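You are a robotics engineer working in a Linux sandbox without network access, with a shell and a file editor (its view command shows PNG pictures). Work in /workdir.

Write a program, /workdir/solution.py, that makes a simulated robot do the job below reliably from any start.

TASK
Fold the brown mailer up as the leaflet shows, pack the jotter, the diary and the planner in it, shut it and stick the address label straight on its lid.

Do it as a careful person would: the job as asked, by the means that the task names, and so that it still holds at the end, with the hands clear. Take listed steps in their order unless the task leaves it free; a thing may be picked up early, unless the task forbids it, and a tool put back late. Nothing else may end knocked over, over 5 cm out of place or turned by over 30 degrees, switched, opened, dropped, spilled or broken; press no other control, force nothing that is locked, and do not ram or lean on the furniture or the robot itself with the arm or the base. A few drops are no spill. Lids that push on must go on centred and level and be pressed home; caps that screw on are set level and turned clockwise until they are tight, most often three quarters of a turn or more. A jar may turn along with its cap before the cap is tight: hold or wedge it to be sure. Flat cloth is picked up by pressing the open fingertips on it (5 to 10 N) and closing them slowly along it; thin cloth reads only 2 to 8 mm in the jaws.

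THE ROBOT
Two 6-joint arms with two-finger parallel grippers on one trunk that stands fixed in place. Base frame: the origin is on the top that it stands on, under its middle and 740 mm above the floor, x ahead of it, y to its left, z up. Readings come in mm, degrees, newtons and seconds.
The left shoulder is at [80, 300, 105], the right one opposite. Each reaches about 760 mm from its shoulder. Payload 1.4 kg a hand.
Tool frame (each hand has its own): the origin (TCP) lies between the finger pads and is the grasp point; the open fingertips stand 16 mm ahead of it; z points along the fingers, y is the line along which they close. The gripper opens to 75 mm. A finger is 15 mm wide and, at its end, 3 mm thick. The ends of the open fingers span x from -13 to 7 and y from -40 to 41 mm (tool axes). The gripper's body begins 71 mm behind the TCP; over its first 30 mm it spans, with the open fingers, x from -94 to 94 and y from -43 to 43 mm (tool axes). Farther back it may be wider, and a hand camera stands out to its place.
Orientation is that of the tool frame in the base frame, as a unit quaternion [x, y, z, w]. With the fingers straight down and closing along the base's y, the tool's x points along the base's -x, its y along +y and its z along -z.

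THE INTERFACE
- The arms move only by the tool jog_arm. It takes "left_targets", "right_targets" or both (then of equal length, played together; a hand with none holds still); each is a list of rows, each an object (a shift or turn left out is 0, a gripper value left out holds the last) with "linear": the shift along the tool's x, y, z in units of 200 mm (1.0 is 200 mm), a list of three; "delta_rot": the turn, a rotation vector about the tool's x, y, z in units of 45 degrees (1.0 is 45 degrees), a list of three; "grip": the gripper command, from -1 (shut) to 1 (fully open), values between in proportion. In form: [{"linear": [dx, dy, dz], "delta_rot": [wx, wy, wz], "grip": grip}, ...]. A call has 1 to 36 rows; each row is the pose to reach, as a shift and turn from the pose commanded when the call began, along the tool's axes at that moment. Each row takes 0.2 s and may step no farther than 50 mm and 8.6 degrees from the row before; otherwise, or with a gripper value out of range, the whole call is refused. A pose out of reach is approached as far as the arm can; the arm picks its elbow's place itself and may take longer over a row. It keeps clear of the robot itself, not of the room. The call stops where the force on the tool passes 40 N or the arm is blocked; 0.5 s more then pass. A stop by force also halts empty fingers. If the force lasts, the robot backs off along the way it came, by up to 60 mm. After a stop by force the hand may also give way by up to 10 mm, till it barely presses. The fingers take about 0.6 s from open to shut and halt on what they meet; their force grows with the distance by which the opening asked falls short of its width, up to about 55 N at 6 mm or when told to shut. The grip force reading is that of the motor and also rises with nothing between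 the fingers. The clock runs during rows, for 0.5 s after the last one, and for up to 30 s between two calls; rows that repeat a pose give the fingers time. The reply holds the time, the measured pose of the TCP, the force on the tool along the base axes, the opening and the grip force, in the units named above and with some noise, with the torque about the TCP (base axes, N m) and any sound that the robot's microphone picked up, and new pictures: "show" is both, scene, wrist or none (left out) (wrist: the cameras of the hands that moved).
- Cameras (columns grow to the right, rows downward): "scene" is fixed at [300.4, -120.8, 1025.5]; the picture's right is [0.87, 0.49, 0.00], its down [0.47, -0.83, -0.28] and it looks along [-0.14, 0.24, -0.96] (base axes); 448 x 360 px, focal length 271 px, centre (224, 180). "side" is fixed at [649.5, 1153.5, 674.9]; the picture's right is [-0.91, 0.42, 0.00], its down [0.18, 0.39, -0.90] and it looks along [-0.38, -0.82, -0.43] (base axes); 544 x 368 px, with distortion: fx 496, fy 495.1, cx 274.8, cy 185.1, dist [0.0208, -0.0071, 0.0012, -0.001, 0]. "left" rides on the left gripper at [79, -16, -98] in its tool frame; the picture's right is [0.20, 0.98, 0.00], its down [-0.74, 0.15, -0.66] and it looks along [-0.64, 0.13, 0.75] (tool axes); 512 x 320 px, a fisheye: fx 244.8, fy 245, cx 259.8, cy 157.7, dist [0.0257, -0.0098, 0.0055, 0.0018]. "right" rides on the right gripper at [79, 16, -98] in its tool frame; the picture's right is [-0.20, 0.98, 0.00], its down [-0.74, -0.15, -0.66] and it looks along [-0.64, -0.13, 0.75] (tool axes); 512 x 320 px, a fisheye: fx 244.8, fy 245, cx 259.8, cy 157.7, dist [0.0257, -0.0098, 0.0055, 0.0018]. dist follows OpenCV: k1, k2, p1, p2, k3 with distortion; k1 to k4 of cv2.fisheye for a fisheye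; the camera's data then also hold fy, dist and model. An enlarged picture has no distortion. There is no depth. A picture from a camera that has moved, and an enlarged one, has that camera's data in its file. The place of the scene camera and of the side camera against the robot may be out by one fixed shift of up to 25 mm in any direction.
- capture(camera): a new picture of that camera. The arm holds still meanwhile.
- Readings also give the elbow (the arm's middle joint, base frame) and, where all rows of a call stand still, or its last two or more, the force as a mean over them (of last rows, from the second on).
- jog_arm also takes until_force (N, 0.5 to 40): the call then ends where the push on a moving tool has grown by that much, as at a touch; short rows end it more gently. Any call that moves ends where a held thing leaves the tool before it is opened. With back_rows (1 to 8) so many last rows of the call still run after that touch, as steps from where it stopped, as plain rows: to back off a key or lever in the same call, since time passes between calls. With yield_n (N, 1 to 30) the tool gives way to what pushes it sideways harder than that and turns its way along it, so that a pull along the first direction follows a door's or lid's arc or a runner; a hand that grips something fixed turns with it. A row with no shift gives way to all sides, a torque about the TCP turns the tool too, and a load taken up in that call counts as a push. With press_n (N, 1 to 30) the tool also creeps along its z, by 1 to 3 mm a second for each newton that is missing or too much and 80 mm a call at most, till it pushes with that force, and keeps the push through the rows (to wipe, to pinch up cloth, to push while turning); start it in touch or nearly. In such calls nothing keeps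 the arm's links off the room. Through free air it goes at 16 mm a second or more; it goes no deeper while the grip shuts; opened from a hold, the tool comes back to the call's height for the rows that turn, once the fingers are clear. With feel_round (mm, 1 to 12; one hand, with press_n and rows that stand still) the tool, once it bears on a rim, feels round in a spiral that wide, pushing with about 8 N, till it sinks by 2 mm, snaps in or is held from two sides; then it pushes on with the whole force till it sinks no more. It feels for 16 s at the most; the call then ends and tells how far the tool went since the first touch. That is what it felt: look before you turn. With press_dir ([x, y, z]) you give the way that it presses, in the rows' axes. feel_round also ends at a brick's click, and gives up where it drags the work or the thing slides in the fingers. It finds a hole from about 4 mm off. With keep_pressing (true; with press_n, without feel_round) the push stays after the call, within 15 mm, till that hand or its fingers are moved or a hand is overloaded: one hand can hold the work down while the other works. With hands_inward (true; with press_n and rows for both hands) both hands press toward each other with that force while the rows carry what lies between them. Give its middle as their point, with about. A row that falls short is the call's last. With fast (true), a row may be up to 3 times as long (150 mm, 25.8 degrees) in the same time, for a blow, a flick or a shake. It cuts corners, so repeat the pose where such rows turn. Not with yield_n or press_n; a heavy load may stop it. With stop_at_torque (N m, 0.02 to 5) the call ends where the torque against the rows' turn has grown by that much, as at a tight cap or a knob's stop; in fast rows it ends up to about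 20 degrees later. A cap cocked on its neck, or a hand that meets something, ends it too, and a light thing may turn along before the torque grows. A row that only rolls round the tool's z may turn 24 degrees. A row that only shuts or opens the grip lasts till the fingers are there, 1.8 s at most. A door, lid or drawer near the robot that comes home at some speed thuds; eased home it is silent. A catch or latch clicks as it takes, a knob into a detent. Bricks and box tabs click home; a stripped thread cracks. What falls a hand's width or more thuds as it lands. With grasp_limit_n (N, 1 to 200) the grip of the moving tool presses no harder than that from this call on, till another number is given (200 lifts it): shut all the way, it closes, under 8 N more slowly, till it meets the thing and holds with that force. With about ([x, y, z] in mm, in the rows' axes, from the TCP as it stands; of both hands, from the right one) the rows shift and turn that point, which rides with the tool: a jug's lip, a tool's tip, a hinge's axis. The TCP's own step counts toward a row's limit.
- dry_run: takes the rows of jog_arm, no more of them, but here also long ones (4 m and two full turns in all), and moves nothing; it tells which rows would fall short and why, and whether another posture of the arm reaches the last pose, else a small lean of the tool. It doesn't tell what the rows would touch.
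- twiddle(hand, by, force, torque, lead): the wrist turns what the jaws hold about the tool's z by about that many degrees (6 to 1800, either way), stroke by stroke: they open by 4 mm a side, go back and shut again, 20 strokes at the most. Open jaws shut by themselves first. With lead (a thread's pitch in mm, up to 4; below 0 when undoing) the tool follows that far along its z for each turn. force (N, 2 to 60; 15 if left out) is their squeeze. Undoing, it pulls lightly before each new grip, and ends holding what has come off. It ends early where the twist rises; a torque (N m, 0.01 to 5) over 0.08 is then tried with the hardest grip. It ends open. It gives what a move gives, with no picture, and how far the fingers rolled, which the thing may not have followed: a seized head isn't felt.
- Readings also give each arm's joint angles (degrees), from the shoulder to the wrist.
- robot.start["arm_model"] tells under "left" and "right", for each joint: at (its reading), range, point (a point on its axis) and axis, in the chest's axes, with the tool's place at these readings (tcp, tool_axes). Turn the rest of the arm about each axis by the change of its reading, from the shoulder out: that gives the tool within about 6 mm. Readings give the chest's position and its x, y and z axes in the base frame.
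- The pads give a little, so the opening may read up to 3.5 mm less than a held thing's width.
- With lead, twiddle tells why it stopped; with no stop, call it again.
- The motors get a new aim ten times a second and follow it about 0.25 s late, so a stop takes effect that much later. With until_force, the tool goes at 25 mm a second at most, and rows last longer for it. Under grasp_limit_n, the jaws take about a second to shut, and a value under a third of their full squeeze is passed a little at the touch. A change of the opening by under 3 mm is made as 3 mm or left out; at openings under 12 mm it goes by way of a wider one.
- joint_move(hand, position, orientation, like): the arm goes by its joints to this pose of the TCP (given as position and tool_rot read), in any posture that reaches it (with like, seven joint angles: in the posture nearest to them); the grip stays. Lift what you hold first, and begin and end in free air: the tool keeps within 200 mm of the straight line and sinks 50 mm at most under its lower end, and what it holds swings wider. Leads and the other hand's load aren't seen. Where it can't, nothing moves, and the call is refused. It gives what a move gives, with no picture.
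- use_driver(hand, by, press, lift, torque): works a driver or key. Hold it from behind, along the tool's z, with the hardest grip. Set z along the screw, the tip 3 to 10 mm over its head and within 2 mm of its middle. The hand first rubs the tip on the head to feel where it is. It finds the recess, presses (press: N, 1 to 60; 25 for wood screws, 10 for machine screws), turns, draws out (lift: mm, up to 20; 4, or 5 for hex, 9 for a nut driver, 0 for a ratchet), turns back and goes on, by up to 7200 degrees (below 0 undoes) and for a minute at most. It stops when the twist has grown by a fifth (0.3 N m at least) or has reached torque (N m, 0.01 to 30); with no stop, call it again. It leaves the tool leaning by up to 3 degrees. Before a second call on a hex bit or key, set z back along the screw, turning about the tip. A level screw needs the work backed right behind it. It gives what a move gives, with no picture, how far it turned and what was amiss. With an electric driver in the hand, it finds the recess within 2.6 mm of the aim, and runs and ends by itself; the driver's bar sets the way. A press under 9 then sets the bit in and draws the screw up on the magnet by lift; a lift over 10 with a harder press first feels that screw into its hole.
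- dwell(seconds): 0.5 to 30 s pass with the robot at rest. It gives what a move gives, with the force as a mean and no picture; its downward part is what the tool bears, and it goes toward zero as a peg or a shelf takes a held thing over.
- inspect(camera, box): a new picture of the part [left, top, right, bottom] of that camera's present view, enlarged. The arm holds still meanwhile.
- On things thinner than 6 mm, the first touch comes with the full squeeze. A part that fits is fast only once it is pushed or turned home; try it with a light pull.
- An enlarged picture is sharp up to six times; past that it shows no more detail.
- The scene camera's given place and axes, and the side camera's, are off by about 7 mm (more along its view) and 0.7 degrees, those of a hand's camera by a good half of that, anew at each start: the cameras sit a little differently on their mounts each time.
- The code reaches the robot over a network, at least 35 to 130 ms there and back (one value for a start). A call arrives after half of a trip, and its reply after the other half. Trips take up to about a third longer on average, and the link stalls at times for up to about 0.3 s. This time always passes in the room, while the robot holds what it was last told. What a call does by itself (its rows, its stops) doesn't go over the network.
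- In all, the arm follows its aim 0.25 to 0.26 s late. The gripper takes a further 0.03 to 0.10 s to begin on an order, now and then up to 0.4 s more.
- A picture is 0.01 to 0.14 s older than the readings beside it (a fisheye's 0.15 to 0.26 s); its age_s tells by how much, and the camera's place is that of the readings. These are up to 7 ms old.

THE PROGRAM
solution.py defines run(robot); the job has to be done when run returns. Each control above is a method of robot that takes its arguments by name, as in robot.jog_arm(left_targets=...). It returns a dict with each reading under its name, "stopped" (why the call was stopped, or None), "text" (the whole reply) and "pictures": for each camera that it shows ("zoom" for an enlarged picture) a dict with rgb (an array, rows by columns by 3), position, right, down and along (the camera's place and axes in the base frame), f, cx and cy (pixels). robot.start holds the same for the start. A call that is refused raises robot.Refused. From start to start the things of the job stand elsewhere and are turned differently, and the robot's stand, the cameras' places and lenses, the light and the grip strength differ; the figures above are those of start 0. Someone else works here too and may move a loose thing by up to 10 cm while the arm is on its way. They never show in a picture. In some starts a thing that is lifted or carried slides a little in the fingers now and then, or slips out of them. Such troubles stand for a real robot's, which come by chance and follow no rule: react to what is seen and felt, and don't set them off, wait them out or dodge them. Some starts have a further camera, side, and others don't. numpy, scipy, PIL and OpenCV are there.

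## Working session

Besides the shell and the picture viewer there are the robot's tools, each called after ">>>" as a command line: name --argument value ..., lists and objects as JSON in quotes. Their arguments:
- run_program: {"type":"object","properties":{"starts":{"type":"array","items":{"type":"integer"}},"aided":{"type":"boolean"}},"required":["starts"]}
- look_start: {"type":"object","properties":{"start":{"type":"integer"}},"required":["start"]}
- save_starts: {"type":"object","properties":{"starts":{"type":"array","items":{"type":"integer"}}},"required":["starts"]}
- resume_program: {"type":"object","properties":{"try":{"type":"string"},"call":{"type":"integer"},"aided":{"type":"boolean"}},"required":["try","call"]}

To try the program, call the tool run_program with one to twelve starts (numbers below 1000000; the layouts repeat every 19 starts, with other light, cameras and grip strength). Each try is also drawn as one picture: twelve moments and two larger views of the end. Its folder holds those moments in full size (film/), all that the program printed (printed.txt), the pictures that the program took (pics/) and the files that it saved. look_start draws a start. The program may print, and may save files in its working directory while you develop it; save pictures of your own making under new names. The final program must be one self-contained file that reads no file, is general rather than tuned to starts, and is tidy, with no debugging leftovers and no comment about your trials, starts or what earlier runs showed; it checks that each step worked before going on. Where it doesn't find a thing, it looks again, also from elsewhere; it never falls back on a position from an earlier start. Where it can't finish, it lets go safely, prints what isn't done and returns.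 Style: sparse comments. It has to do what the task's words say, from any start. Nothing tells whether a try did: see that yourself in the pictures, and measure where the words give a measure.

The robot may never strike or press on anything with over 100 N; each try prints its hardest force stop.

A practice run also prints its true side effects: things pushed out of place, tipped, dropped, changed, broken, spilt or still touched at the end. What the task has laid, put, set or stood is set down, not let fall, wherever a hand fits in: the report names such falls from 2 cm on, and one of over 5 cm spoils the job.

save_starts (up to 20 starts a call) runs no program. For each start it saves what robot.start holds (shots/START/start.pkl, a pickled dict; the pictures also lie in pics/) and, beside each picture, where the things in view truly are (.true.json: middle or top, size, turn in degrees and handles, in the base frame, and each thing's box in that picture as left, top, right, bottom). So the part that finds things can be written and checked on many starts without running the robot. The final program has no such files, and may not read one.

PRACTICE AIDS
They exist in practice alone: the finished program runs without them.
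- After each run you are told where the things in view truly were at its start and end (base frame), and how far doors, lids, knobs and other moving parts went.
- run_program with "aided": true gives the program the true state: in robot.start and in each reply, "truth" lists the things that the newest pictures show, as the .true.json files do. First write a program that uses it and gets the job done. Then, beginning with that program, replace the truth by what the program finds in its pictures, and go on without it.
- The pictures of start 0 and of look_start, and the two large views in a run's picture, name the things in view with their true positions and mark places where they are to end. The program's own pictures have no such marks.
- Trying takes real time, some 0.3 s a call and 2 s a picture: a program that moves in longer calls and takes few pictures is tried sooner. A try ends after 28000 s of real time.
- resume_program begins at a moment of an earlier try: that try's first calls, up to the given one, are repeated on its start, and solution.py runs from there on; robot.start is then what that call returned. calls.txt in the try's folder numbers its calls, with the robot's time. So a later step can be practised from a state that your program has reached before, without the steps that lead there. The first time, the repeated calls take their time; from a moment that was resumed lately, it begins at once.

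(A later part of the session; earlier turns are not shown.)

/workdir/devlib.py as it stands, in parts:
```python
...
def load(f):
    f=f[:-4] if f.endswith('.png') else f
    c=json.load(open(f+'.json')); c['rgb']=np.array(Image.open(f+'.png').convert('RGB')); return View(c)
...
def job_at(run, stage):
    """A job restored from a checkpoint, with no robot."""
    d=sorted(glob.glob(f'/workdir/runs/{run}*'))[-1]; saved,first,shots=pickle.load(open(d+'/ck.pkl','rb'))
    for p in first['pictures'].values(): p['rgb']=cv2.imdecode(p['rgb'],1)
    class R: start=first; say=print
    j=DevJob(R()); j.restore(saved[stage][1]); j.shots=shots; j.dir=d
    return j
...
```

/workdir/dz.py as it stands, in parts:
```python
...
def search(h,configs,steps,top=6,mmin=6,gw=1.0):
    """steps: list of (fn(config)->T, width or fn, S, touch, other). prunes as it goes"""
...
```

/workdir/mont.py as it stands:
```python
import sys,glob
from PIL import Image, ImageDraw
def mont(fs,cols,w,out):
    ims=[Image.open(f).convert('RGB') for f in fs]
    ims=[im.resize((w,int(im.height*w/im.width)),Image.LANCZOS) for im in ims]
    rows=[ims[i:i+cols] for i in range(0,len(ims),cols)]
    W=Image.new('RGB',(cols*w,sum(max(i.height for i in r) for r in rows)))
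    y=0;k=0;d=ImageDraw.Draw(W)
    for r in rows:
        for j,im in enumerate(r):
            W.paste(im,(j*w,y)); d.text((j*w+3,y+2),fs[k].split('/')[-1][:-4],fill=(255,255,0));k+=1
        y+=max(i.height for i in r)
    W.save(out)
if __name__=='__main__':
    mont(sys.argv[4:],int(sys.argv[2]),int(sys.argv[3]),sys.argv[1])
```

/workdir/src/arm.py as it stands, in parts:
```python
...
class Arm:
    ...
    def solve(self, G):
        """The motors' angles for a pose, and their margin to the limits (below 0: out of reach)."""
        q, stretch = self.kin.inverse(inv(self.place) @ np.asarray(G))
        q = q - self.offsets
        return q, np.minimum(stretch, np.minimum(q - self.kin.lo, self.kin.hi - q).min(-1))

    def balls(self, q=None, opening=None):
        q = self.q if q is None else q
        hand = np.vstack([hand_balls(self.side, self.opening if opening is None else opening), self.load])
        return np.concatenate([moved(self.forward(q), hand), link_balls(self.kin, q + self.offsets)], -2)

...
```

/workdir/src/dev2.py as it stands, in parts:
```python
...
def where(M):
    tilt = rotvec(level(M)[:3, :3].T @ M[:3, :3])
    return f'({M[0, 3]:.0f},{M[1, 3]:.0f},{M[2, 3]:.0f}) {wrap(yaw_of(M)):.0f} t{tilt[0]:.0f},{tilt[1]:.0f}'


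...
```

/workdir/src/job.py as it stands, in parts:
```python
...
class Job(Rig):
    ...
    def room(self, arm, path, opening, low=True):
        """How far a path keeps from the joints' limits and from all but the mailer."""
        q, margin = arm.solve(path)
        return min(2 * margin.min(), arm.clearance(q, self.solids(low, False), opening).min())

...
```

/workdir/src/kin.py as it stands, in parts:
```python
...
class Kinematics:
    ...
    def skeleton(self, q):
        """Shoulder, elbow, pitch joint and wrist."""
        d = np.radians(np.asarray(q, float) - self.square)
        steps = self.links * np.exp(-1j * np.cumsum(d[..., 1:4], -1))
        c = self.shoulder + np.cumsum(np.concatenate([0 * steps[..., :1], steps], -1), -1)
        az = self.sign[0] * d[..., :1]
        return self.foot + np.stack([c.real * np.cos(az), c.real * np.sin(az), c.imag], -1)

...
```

```bash
cd /workdir && cat > t_guard.py <<'EOF'
from devlib import *
import re
D=pickle.load(open('runs/060_start8/guard.pkl','rb'))
j=job_at('059_start8',0)
B=[]
for side,path,t in D:
    m=re.search(r"\(row (\d+): ([^;]*);",t)
    if not m: B.append((side,path,len(path)+1,'free')); continue
    B.append((side,path,int(m[1]),m[2]))
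import collections
print(collections.Counter((b[3][:30],b[2]==1) for b in B))
pickle.dump(B,open('v/guard.pkl','wb'))
for side,path,k,why_ in B[:120]:
    if 'body' in why_ and k>1:
        arm=getattr(j,side); G=path[k-1]; q,m=arm.solve(G)
        b=arm.balls(q,75)[:-15]
        d=np.linalg.norm(b[:,:2]-arm.kin.foot[:2],axis=1)-b[:,3]
        dp=np.linalg.norm(b[:,:2],axis=1)-b[:,3]
        i=d.argmin()
        print(side[0],k,np.round(G[:3,3]-arm.kin.foot).astype(int),'r',round(np.linalg.norm(G[:2,3]-arm.kin.foot[:2])),'lean',round(np.degrees(np.arccos(-G[2,2]))),'ball',i,'z',round(b[i,2]),'d',round(d[i]),'pole',round(dp.min()),'room',round(float(j.room(arm,[G],75,False))),np.round(q).astype(int))
EOF
python3 - < t_guard.py | cut -c1-200; python3 - <<'EOF'
import pickle
d=pickle.load(open('/workdir/shots/8/start.pkl','rb'))
print(d['arm_model']['right'])
EOF
```

```text
Counter({("the arm would meet the robot's", False): 175, ('free', False): 41, ("the arm would meet the robot's", True): 31, ('joint 6 at its end (1 is at th', True): 8, ('joint 4 at its end (1 is at t
l 30 [112 -30  72] r 116 lean 12 ball 21 z 154 d 47 pole 229 room -14 [  9 -32 139  78 101  95]
l 31 [94 58 76] r 110 lean 6 ball 31 z 185 d 24 pole 330 room -19 [-30 -23 135  72  85 -23]
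r 25 [110 -96 128] r 146 lean 58 ball 28 z 215 d 17 pole 303 room -51 [-123  -58  152   79   32   10]
l 30 [ 46 107  16] r 116 lean 20 ball 31 z 125 d 45 pole 338 room -47 [-26 -27 154  54 110 -28]
r 25 [117 -87  44] r 146 lean 15 ball 18 z 99 d 54 pole 351 room -65 [-72 -33 150  62  75  81]
l 31 [ 45 101  80] r 110 lean 16 ball 21 z 168 d 44 pole 348 room -22 [-71 -28 135  85 101 106]
r 18 [ -15 -187   66] r 188 lean 68 ball 31 z 125 d 69 pole 372 room -86 [-49  20 132  71 149  21]
l 32 [102  20  16] r 104 lean 21 ball 31 z 142 d 58 pole 287 room -49 [-48 -14 149  57  72  17]
r 28 [94 86 66] r 128 lean 7 ball 21 z 140 d 47 pole 163 room -14 [ 54 -37 142  73  84 -94]
r 26 [  79 -116   66] r 140 lean 67 ball 31 z 27 d 41 pole 276 room -63 [ 15 -36 158  78 155  96]
l 33 [ 83 -52  65] r 98 lean 25 ball 7 z 72 d 60 pole 198 room -8 [ 30 -14 134  80  75 -67]
r 28 [112 -63  57] r 128 lean 11 ball 22 z 118 d 58 pole 317 room -56 [-55 -35 145  63  81  46]
l 35 [ 18 -84 118] r 86 lean 6 ball 31 z 217 d 8 pole 137 room -22 [ 96 -37 131  82  95 -16]
r 24 [148  33  85] r 152 lean 52 ball 17 z 88 d 53 pole 146 room -16 [ 73  -3 144  77 128 -59]
r 25 [141 -36  67] r 146 lean 3 ball 31 z 166 d 35 pole 304 room -56 [-13 -21 134  63  90  -3]
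r 24 [113 101  65] r 152 lean 37 ball 28 z 193 d 43 pole 159 room -16 [ 89 -57 158  56 120 -50]
l 29 [109 -54  67] r 122 lean 21 ball 31 z 181 d 32 pole 198 room -25 [ 49 -11 133  71 107   0]
r 31 [ 47 100  96] r 110 lean 13 ball 31 z 194 d 7 pole 105 room -26 [ 83 -27 133  75 103   5]
r 23 [125  96  34] r 158 lean 45 ball 14 z 77 d 48 pole 235 room -45 [-15   0 148  65  58  87]
l 24 [  1 152  39] r 152 lean 10 ball 22 z 114 d 84 pole 388 room -50 [-84 -22 141  64  80 -88]
r 26 [115  80  50] r 140 lean 46 ball 31 z 167 d 60 pole 102 room -17 [ 79   9 136  69 124  -6]
l 31 [  43 -101  103] r 110 lean 12 ball 25 z 170 d 41 pole 162 room -7 [ 57 -43 136  76  96  54]
r 23 [ 92 128  36] r 158 lean 5 ball 21 z 102 d 74 pole 114 room 2 [ 75 -28 147  59  94 -89]
l 29 [76 95 71] r 122 lean 2 ball 25 z 142 d 75 pole 339 room -24 [-65 -28 138  69  89  39]
r 29 [ 68 101  37] r 122 lean 13 ball 31 z 160 d 44 pole 121 room -20 [ 62  -7 135  65  91 -15]
r 8 [ 114 -220   52] r 248 lean 61 ball 31 z 29 d 100 pole 405 room -70 [-79 -44 167   2  61 -19]
l 28 [128  10  23] r 128 lean 6 ball 22 z 91 d 52 pole 251 room -18 [ 11 -34 151  58  87 -69]
r 31 [ 79 -76  24] r 110 lean 7 ball 31 z 133 d 67 pole 309 room -71 [-49 -16 143  60  93  26]
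r 14 [   2 -212   82] r 212 lean 56 ball 31 z 74 d 60 pole 366 room -1 [-105  -60  160   26   71    1]
r 33 [ 83 -51  39] r 98 lean 0 ball 22 z 110 d 58 pole 283 room -61 [-47 -31 147  64  90  35]
l 26 [137 -29  20] r 140 lean 7 ball 31 z 127 d 49 pole 262 room -16 [ 17 -11 140  55  96   7]
l 30 [116   2 100] r 116 lean 24 ball 25 z 144 d 55 pole 257 room -7 [-45 -35 139  75  66  20]
r 30 [109 -41  70] r 116 lean 14 ball 22 z 145 d 53 pole 269 room -54 [-20 -35 140  71 103  60]
l 32 [81 65 43] r 104 lean 15 ball 0 z 41 d 75 pole 322 room -26 [-48 -12 138  69  93  36]
l 30 [100  59  84] r 116 lean 1 ball 22 z 156 d 43 pole 283 room -15 [-10 -36 138  77  89 -78]
r 25 [  63 -132   29] r 146 lean 4 ball 22 z 100 d 89 pole 388 room -53 [-75 -23 144  55  92  48]
l 32 [90 52 87] r 104 lean 2 ball 25 z 157 d 57 pole 291 room -6 [-48 -32 136  75  88  38]
r 29 [109  54  49] r 122 lean 44 ball 12 z 76 d 54 pole 267 room -66 [-30   1 144  73  66  59]
r 17 [181  70  87] r 194 lean 63 ball 28 z 202 d 55 pole 217 room 22 [ 55 -62 160  35 138  34]
l 23 [157  19  33] r 158 lean 30 ball 17 z 63 d 55 pole 333 room -46 [-54 -19 153  57  62  80]
l 30 [  56 -101  106] r 116 lean 24 ball 31 z 204 d 12 pole 101 room -24 [ 91 -21 130  79 113   7]
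r 30 [113  26  63] r 116 lean 40 ball 31 z 189 d 53 pole 200 room -23 [ 51   4 133  75 114  -6]
l 21 [ 20 169  32] r 170 lean 15 ball 31 z 112 d 55 pole 356 room -47 [-84 -25 144  46  92  10]
l 29 [  40 -115   82] r 122 lean 4 ball 21 z 157 d 47 pole 104 room -12 [ 49 -32 138  79  89  88]
l 32 [ 29 100  86] r 104 lean 3 ball 22 z 157 d 52 pole 347 room -11 [-53 -31 136  76  92 -44]
r 22 [157 -49  33] r 164 lean 50 ball 28 z 173 d 28 pole 265 room -64 [-19 -78 168  40  94  19]
l 31 [ 89 -64 141] r 110 lean 29 ball 31 z 198 d -1 pole 224 room -23 [ 11 -49 130  77  70 -15]
r 31 [ 88 -67  46] r 110 lean 22 ball 31 z 169 d 37 pole 319 room -67 [-66 -13 140  66  72   3]
r 26 [-77 117 115] r 140 lean 46 ball 31 z 132 d 49 pole 151 room -13 [167 -32 136  77 136  51]
l 33 [ 46  87 108] r 98 lean 5 ball 25 z 185 d 55 pole 342 room -7 [-72 -30 130  82  95  44]
r 31 [ 38 103  61] r 110 lean 12 ball 31 z 175 d 34 pole 97 room -18 [ 77 -15 135  70  97   7]
l 24 [141 -58  99] r 152 lean 18 ball 31 z 176 d 21 pole 227 room -16 [ 37 -31 133  65 103  -1]
r 35 [ 85 -15  51] r 86 lean 11 ball 7 z 42 d 56 pole 261 room -68 [-30 -22 142  70  86  27]
l 24 [ 52 143 124] r 152 lean 35 ball 31 z 185 d 11 pole 316 room -19 [-33 -33 133  70 123   1]
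r 33 [ 32 -92 106] r 98 lean 1 ball 31 z 210 d 47 pole 329 room -44 [-56 -33 132  80  89 -37]
l 35 [ 38 -77 117] r 86 lean 4 ball 31 z 221 d -14 pole 128 room -27 [ 75 -33 130  83  94  -7]
r 36 [ -9 -80 100] r 80 lean 11 ball 31 z 191 d 31 pole 266 room -11 [-101  -40  136   81   79  -35]
l 33 [ 91 -37 104] r 98 lean 1 ball 25 z 176 d 58 pole 205 room -5 [  7 -32 132  80  90  35]
r 17 [ 18 193 117] r 194 lean 61 ball 31 z 149 d 50 pole 103 room -12 [ 42 -13 134  67  29 -34]
l 32 [ 92  49 101] r 104 lean 25 ball 31 z 216 d 13 pole 316 room -24 [-55 -17 130  82  69 -17]
l 29 [ 35 117  44] r 122 lean 1 ball 31 z 149 d 43 pole 331 room -42 [-79 -23 141  61  89  13]
r 23 [158  12  80] r 158 lean 73 ball 25 z 74 d 75 pole 160 room -15 [ 64  24 141  76 144  -5]
r 30 [  38 -109  100] r 116 lean 24 ball 31 z 213 d 48 pole 336 room -64 [-24 -31 138  77 113 -28]
l 30 [116  -8  85] r 116 lean 9 ball 31 z 192 d 13 pole 263 room -27 [ 18 -22 133  73  98  -5]
r 14 [ 174 -121   47] r 212 lean 59 ball 31 z 39 d 94 pole 399 room -79 [-70 -16 148  41  31 -57]
r 23 [   1 -158   49] r 158 lean 16 ball 21 z 117 d 81 pole 379 room -59 [-60 -17 141  66 102 -86]
l 32 [ 98 -35  54] r 104 lean 13 ball 31 z 147 d 50 pole 220 room -7 [  1 -43 147  64  84  21]
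r 16 [ 129 -153  110] r 200 lean 56 ball 28 z 240 d 56 pole 360 room -64 [-64 -61 153  37  65 -31]
l 34 [ 55 -74  47] r 92 lean 44 ball 25 z 135 d 56 pole 118 room -4 [ 98 -13 144  76 126  68]
l 22 [-19 163  25] r 164 lean 14 ball 14 z 103 d 79 pole 383 room -49 [ -74  -12  141   64   97 -103]
r 31 [108  19  97] r 110 lean 37 ball 31 z 230 d 56 pole 174 room -10 [ 60  -9 135  83 114 -25]
l 24 [  1 152  56] r 152 lean 17 ball 22 z 113 d 70 pole 362 room -37 [-76 -41 147  56  90 -56]
r 30 [  -2 -116   80] r 116 lean 18 ball 25 z 157 d 54 pole 356 room -53 [-55 -22 137  80  99 -71]
l 27 [122 -56  92] r 134 lean 23 ball 22 z 136 d 51 pole 183 room -12 [ 61 -45 143  67 108 -40]
r 14 [  71 -200   70] r 212 lean 51 ball 31 z 69 d 57 pole 363 room -64 [-74 -55 159  27  81 -13]
r 30 [112  31  92] r 116 lean 0 ball 18 z 164 d 41 pole 244 room -28 [ -7 -37 137  80  90  83]
l 32 [ 90 -52 103] r 104 lean 40 ball 28 z 257 d 12 pole 213 room -14 [-12 -59 142  83  51 -81]
l 32 [ 93 -47 101] r 104 lean 31 ball 31 z 213 d 14 pole 263 room -23 [-20 -24 136  80  61  -6]
l 27 [133 -13  27] r 134 lean 11 ball 22 z 88 d 49 pole 232 room -17 [ 35 -39 154  58  98 -73]
r 34 [92  9 37] r 92 lean 13 ball 7 z 28 d 58 pole 246 room -64 [-18 -18 144  66  85  29]
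l 30 [89 74 67] r 116 lean 3 ball 22 z 141 d 46 pole 300 room -17 [-20 -33 141  74  89 -78]
{'at': [0.22, 24.83, 0.0, 72.87, 82.21, 89.81, 0.4], 'range': [[-148.0, 173.0], [-88.0, 118.0], [0.0, 0.0], [2.0, 175.0], [-88.0, 88.0], [2.0, 178.0], [-118.0, 118.0]], 'point': [[60.0, -300.0, -40.9], [80.0, -299.9, 0.0], [80.0, -299.9, 0.0], [190.9, -299.5, 239.6], [441.7, -298.5, 266.3], [481.3, -298.4, 192.3], [441.9, -298.4, 157.0]], 'axis': [[0.0, 0.0, 1.0], [-0.0039, 1.0, 0.0], [0.0, 0.0, 0.0], [-0.0039, 1.0, 0.0], [-0.0039, 1.0, 0.0], [-1.0, -0.0039, -0.0016], [0.0016, 0.0033, -1.0]], 'slides': [False, False, False, False, False, False, False], 'tcp': [398.1, -297.8, 25.9], 'tool_axes': [[-1.0, 0.0031, -0.0016], [0.0031, 1.0, 0.0033], [0.0016, 0.0033, -1.0]]}
```

```bash
cd /workdir && python3 mont.py v/a.png 2 800 shots/8/pics/000_scene.png start0/pics/000_side.png; ls runs/059_start8/film | head -20
```

```text
00_0s.png
01_23s.png
02_55s.png
03_88s.png
04_109s.png
05_143s.png
06_184s.png
07_230s.png
08_286s.png
09_355s.png
10_437s.png
11_510s.png
```

View /workdir/v/a.png

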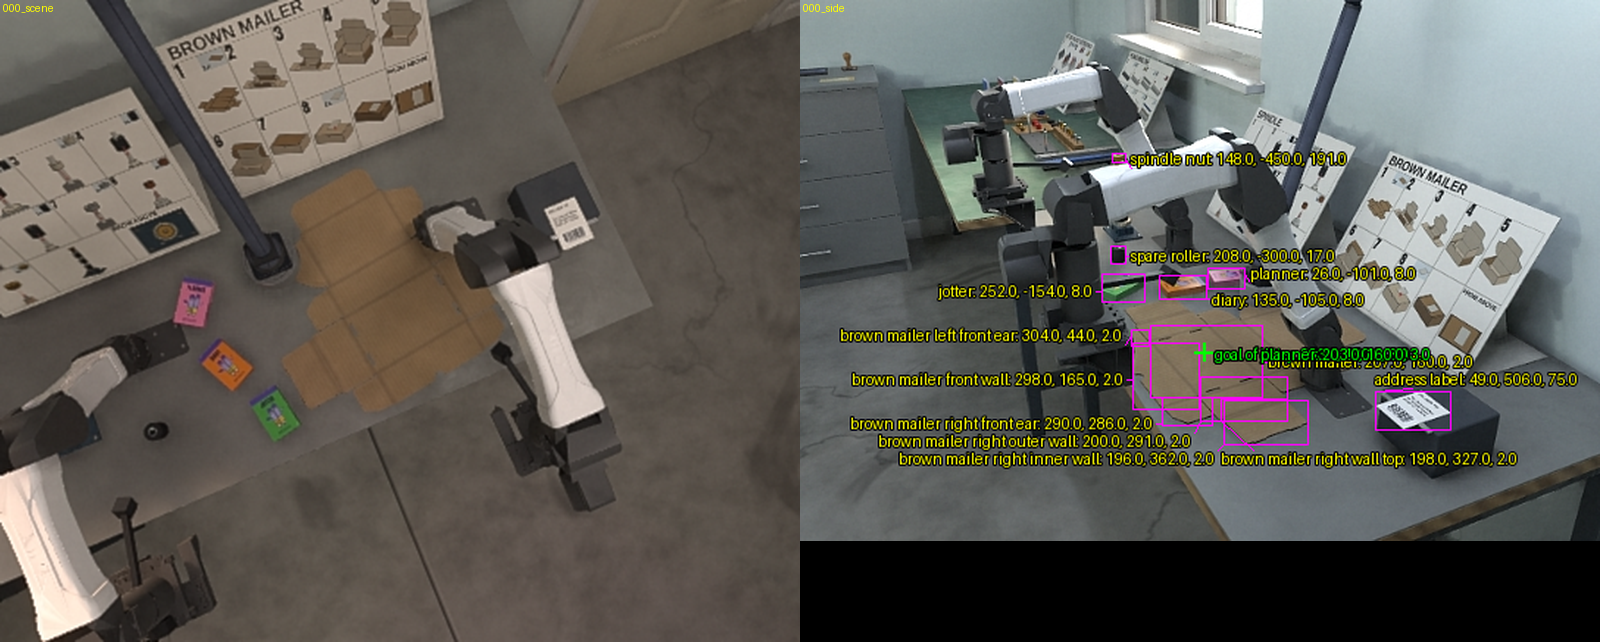

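```bash
cd /workdir && cat > t_guard2.py <<'EOF'
from devlib import *
j=job_at('059_start8',0)
B=pickle.load(open('v/guard.pkl','rb'))
S=[]
for side,path,k,w in B:
    if k==1 or not ('body' in w or w=='free'): continue
    arm=getattr(j,side)
    for i,lab in ((k-2,1),(k-1,-1),(k-4,1)):
        if 0<=i<len(path):
            q,m=arm.solve(path[i]); S.append((lab,arm.balls(q,75),arm.kin.skeleton(q),arm.kin.foot))
lab=np.array([s[0] for s in S]); balls=np.array([s[1] for s in S]); sk=np.array([s[2] for s in S]); foot=np.array([s[3] for s in S])
grp=np.array([0]*4+[1]*3+[0]*4+[1]*3+[2]*12+[3]*3+[4]*3)
def seg(P,a,b):
    d=b-a; t=np.clip(((P-a)*d).sum(-1)/(d*d).sum(-1),0,1); return np.linalg.norm(P-a-t[...,None]*d,axis=-1)
def parts(p):
    P=balls[:,:32,:3]; r=balls[:,:32,3]+np.r_[0,p[7:11]][grp]
    f=foot[:,None]
    d=np.abs(P-f)-np.array([p[0],p[1],p[2]]); plate=np.linalg.norm(np.maximum(d,0),axis=-1)+np.minimum(d.max(-1),0)
    col=seg(P,f,f+(0,0,60))-p[3]
    sh=np.linalg.norm(P-sk[:,None,0],axis=-1)-p[4]
    up=seg(P,sk[:,None,0],sk[:,None,1])-p[5]
    pole=np.linalg.norm(P[...,:2],axis=-1)-p[6]
    return np.stack([plate,col,sh,up,pole],-1)-r[...,None]
p0=np.array([45,110,30,55,55,45,45,0,0,0,0.])
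def err(p):
    c=parts(p).min((1,2))
    return np.r_[np.maximum(0,2-lab*c),0.05*(p-p0)]
f=least_squares(err,p0,loss='soft_l1',f_scale=3); print(f.x)
c=parts(f.x); m=c.min((1,2))
print('blocked',np.percentile(m[lab<0],[0,10,50,90,95,100]),'free',np.percentile(m[lab>0],[0,5,10,50]))
for i in np.argsort(-m*(lab<0))[:14]:
    b,k=np.unravel_index(c[i].argmin(),c[i].shape); print(round(m[i]),'ball',b,'part',k,np.round(balls[i,b,:3]-foot[i]), 'tcp',np.round(balls[i,1,:3]-foot[i]), np.round(c[i].min(0)))
import collections
print(collections.Counter((grp[np.unravel_index(c[i].argmin(),c[i].shape)[0]],np.unravel_index(c[i].argmin(),c[i].shape)[1]) for i in np.where(lab<0)[0]))
EOF
python3 - < t_guard2.py | sed 's/np.int64//g' | cut -c1-300
```

```text
[ 33.7 101.5  60.9  42.4  46.5  37.   45.   -2.4  -6.9   0.   -4.5]
blocked [-12.   -7.1  -2.4   3.2   5.4  10.7] free [-6.6 -2.2 -0.4  8.5]
11 ball 7 part 0 [  -8. -119.   53.] tcp [ 47. -79.  96.] [11. 41. 18. 28. 57.]
7 ball 31 part 2 [ 54.  31. 149.] tcp [ -6. 121.  47.] [  9.  51.   7.   8. 290.]
7 ball 31 part 3 [ 41. -78. 125.] tcp [  -2. -170.   31.] [ 41.  52.  10.   7. 331.]
6 ball 31 part 2 [ 53. -30. 152.] tcp [ 145. -134.   96.] [38. 53.  6. 10. 80.]
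6 ball 25 part 0 [50. 72. 68.] tcp [67. 40.  8.] [  6.  25.  20.  22. 246.]
6 ball 11 part 2 [ 71. -37.  77.] tcp [126.  31.  37.] [ 22.  15.   6.  16. 206.]
6 ball 31 part 2 [ 32.  61. 149.] tcp [ -3. 196. 152.] [74. 56.  6.  7. 58.]
6 ball 22 part 0 [ -10. -108.   77.] tcp [  18. -209.   23.] [  6.  56.  38.  47. 355.]
6 ball 25 part 2 [ 76.  27. 116.] tcp [90.  5. 51.] [ 42.  33.   6.  15. 180.]
5 ball 30 part 2 [ 53.  35. 124.] tcp [126. 124.  74.] [ 31.  27.   5.  10. 189.]
5 ball 17 part 0 [43. 94. 75.] tcp [105.  15.  70.] [  5.  39.  18.  27. 117.]
5 ball 8 part 0 [  -8. -116.   65.] tcp [  73. -118.   61.] [  5.  52.   8.   9. 275.]
4 ball 31 part 3 [ 25.  44. 173.] tcp [106. 142. 114.] [78. 67. 15.  4. 66.]
4 ball 11 part 2 [ 34. -51. 135.] tcp [128. -42. 115.] [ 31.  40.   4.   8. 175.]
Counter({((0), (0)): 30, ((4), (3)): 29, ((0), (2)): 27, ((2), (2)): 25, ((1), (2)): 24, ((4), (2)): 21, ((1), (0)): 7, ((2), (0)): 5, ((4), (0)): 5, ((3), (2)): 1, ((2), (1)): 1})
```

```bash
cd /workdir && cut -c1-210 runs/059_start13/log.txt | awk '{k=$2" "$4$5$6; if (k!=p) print; p=k}' | sed -n '/stage 1 /,$p' | sed -E 's/hand out of reach, approached as far as the arm can//; s/the arm would meet/MEET/' | head -90
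```

```text
[45] #### stage 1 clear_table
[49] r 124.5 [314, -156, 78] e [1, 1, -1] 0 F [2, 1, 0] o 74.9 
[50] # sight jotter 0.802553 [-2.5, 2.5] (-0,1,0) -1 t0,0
[51] r 125.8 [311, -160, 64] e [-1, 0, 0] 0 F [2, 2, 1] o 74.9 
[52] r 127.4 [310, -160, 20] e [-2, 0, 1] 0 F [0, 1, 1] o 74.9 
[53] r 129.0 [310, -161, 20] e [-2, 0, 1] 0 F [-3, -1, 0] o 53.1 
[54] r 133.1 [348, -247, 64] e [-2, 0, 0] 0 F [2, 1, 0] o 53.1 
[55] r 134.1 [351, -247, 65] e [1, 0, 1] 0 F [-2, 0, 0] o 53.1 
[56] r 135.2 [350, -248, 64] e [0, -1, 0] 0 F [2, 1, -1] o 53.1 
[57] r 136.8 [351, -248, 20] e [1, -1, 1] 0 F [1, 1, 4] o 53.1 
[58] r 137.8 [351, -248, 19] e [1, -1, 0] 0 F [0, 1, 1] o 60.2 
[59] r 139.0 [351, -247, 64] e [1, 0, 0] 0 F [-1, -1, -2] o 60.2 
[60] r 140.0 [351, -247, 65] e [1, 0, 1] 0 F [2, 0, 0] o 74.9 
[61] r 144.0 [195, -159, 79] e [-1, -1, 0] 0 F [1, 0, 0] o 74.9 
[62] # sight diary 0.8438325 [-2.5, 2.5] (-1,2,0) 1 t0,0
[63] r 145.2 [195, -162, 64] e [0, 0, 0] 1 F [0, 1, 2] o 74.9 
[64] r 146.9 [196, -162, 19] e [1, 0, 0] 1 F [1, 0, 0] o 74.9 
[66] r 154.2 [350, -344, 62] e [0, -1, -2] 0 F [-1, 1, -1] o 53.1 
[67] r 155.3 [350, -343, 63] e [0, 0, -1] 0 F [1, -1, -1] o 53.1 
[68] r 156.9 [350, -342, 21] e [0, 1, 2] 0 F [0, -1, 0] o 53.1 
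[70] r 159.2 [350, -341, 64] e [0, 2, 0] 0 F [0, 0, -2] o 60.2 
[71] r 160.3 [351, -342, 65] e [1, 1, 1] 0 F [0, 0, 1] o 74.9 
[72] r 168.2 [65, -124, 81] e [9, 5, 2] 4 F [1, 2, 1] o 74.9 
[73] r 169.6 [56, -128, 80] e [0, 1, 1] 0 F [-1, 2, 0] o 74.9 
[74] # sight planner 0.81770456 [-1.5, 5.5] (1,0,0) -0 t0,0
[75] r 170.9 [50, -133, 64] e [-1, 0, 0] 1 F [1, 1, 1] o 74.9 
[76] r 172.5 [49, -133, 20] e [-2, 0, 1] 1 F [1, -1, 1] o 74.9 
[78] ! 175.9 [76, -149, 64] e [-274, 294, 0] 101 F [0, 2, 1] o 0.0 {'stopped': 'stopped in row 6 (right hand): the held thing left the tool; the commanded pose is now the'}
[79] r 177.5 [76, -149, 64] e [0, 0, 0] 0 F [1, 1, 1] o 74.6 
[82] r 185.1 [353, -296, 79] e [-1, 2, 0] 0 F [0, 1, 1] o 74.6 
[83] # sight planner 0.4632547 [-1.5, -0.3] (-227,-225,0) -88 t0,0
[84] r 186.4 [352, -299, 65] e [0, -1, 1] 0 F [0, 0, 2] o 74.6 
[85] r 188.0 [353, -298, 19] e [1, 0, 0] 0 F [0, 0, 2] o 74.6 
[86] r 189.3 [353, -299, 19] e [1, -1, 0] 0 F [3, 1, 3] o 0.0 
[87] r 190.5 [352, -298, 19] e [1, 0, 0] 0 F [1, 0, 1] o 74.9 
[88] r 191.7 [352, -298, 63] e [0, 0, -1] 0 F [0, -1, -2] o 74.9 
[90] r 200.2 [71, -148, 80] e [2, -2, 1] 0 F [-1, 0, 1] o 74.9 
[91] r 201.2 [69, -148, 79] e [-1, -1, 0] 0 F [1, 0, 1] o 74.9 
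[92] # sight planner 0.81428707 [-1.5, 7.0] (1,2,0) -0 t0,0
[93] r 202.4 [65, -147, 65] e [2, 3, 1] 1 F [0, 1, 1] o 74.9 
[94] ! 203.5 [65, -147, 65] e [2, 2, 1] 1 F [1, 1, 1] o 74.9 {'right hand out of re': "row 2 (row 2: MEET the robot's body; short by 3.0 mm and 1.0 degrees)"}
[97] ! 206.0 [65, -148, 65] e [2, 2, 46] 1 F [1, 1, 0] o 74.9 {'right hand out of re': "row 1 (row 1: MEET the robot's body; short by 10.0 mm and 1.0 degrees)"}
[102] ! 210.1 [64, -148, 65] e [1, 2, 46] 0 F [1, -2, -1] o 0.0 {'right hand out of re': "row 1 (row 1: MEET the robot's body; short by 46.0 mm and 1.0 degrees)"}
[103] ! 211.4 [61, -139, 33] e [-3, 10, 14] 3 F [0, 2, 4] o 70.4 {'stopped': 'stopped in row 1 (right hand): the force on the tool passed its limit at 50 N (the reading'}
[104] r 212.7 [61, -140, 64] e [0, 0, 0] 0 F [1, -1, -2] o 70.4 
[106] r 219.3 [501, -268, 192] e [1, 2, 2] 0 F [-2, 0, -2] o 70.4 
[107] r 220.3 [500, -270, 188] e [0, 0, -2] 0 F [2, 0, 0] o 70.4 
[109] r 221.6 [499, -270, 189] e [-1, 0, -1] 0 F [-2, 0, -1] o 74.9 
[110] r 227.9 [70, -147, 79] e [1, -1, 0] 0 F [0, 1, 2] o 74.9 
[111] # sight planner 0.80450743 [-1.5, 5.5] (1,1,0) -0 t0,0
[112] ! 229.1 [67, -150, 70] e [2, -1, 6] 0 F [2, 0, 8] o 74.9 {'right hand out of re': "row 2 (row 2: MEET the robot's body; short by 5.0 mm and 0.0 degrees)"}
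[113] ! 229.9 [66, -150, 70] e [2, -1, 6] 1 F [4, 3, 15] o 74.9 {'right hand out of re': "row 1 (row 1: MEET the robot's body; short by 5.0 mm and 0.0 degrees)"}
[123] r 238.3 [66, -150, 70] e [0, 0, 0] 0 F [3, 4, 19] o 74.9 
[126] r 245.8 [498, -273, 184] e [-2, -3, -6] 1 F [-3, 0, -1] o 74.9 
[127] r 246.8 [500, -270, 191] e [0, 0, 1] 0 F [-3, -1, -2] o 74.9 
[129] r 253.4 [69, -148, 78] e [0, -2, -1] 0 F [2, 2, 0] o 74.9 
[130] # sight planner 0.81055963 [-0.0, 7.0] (2,2,0) -0 t0,0
[131] ! 254.7 [66, -150, 70] e [3, -2, 6] 1 F [4, 2, 9] o 74.9 {'right hand out of re': "row 2 (row 2: MEET the robot's body; short by 5.0 mm and 0.0 degrees)"}
[132] r 255.7 [64, -152, 67] e [2, -4, 3] 1 F [6, 3, 26] o 74.9 
[133] r 256.8 [62, -145, 60] e [-1, 3, -4] 1 F [1, 1, 2] o 74.9 
[134] ! 257.8 [61, -143, 45] e [-2, 6, 26] 1 F [1, 0, 1] o 74.9 {'right hand out of re': "row 2 (row 2: MEET the robot's body; short by 3.0 mm and 0.0 degrees)"}
[138] ! 261.6 [60, -143, 45] e [-3, 5, 26] 2 F [1, -2, -1] o 0.0 {'right hand out of re': "row 1 (row 1: MEET the robot's body; short by 28.0 mm and 2.0 degrees)"}
[139] ! 262.7 [57, -141, 33] e [-6, 7, 14] 3 F [-1, 0, 2] o 57.0 {'stopped': 'stopped in row 1 (right hand): the force on the tool passed its limit at 48 N (the reading'}
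[140] r 264.0 [58, -143, 62] e [0, -2, -2] 1 F [1, 0, -1] o 57.0 
[142] r 270.6 [499, -270, 195] e [-1, 0, 5] 1 F [-2, 0, -2] o 57.0 
[143] r 271.6 [500, -270, 191] e [0, 0, 1] 0 F [0, -1, 2] o 57.0 
[145] r 272.7 [500, -270, 190] e [0, 0, 0] 0 F [-2, 0, -1] o 74.9 
[146] r 279.3 [69, -143, 78] e [2, 0, -1] 0 F [1, 2, 1] o 74.9 
[147] # sight planner 0.81701815 [-1.5, 5.5] (1,1,0) -0 t0,0
[148] r 280.6 [61, -146, 64] e [-1, 0, 0] 0 F [0, 0, 1] o 74.9 
[149] ! 281.6 [61, -145, 52] e [0, 1, 33] 0 F [2, 2, 2] o 74.9 {'right hand out of re': "row 2 (row 2: MEET the robot's body; short by 7.0 mm and 0.0 degrees)"}
[153] ! 285.4 [61, -146, 52] e [-1, 1, 33] 0 F [-1, 1, 0] o 0.0 {'right hand out of re': "row 1 (row 1: MEET the robot's body; short by 32.0 mm and 0.0 degrees)"}
[154] ! 286.5 [58, -145, 29] e [-4, 1, 10] 1 F [1, -1, -3] o 52.8 {'stopped': 'stopped in row 1 (right hand): the force on the tool passed its limit at 52 N (the reading'}
[155] r 287.8 [57, -148, 63] e [-1, -2, -1] 1 F [0, -1, -2] o 52.8 
[155] # Traceback (most recent call last):
  File "solution.py", line 1772, in run
    step(*args)
  File "solution.py", line 1071, in clear_table
    self.park(name)
  File "solution.py", line 1065, in park
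    raise Trouble(f'the {name} cannot be moved')
<run_path>.Trouble: the planner cannot be moved
```

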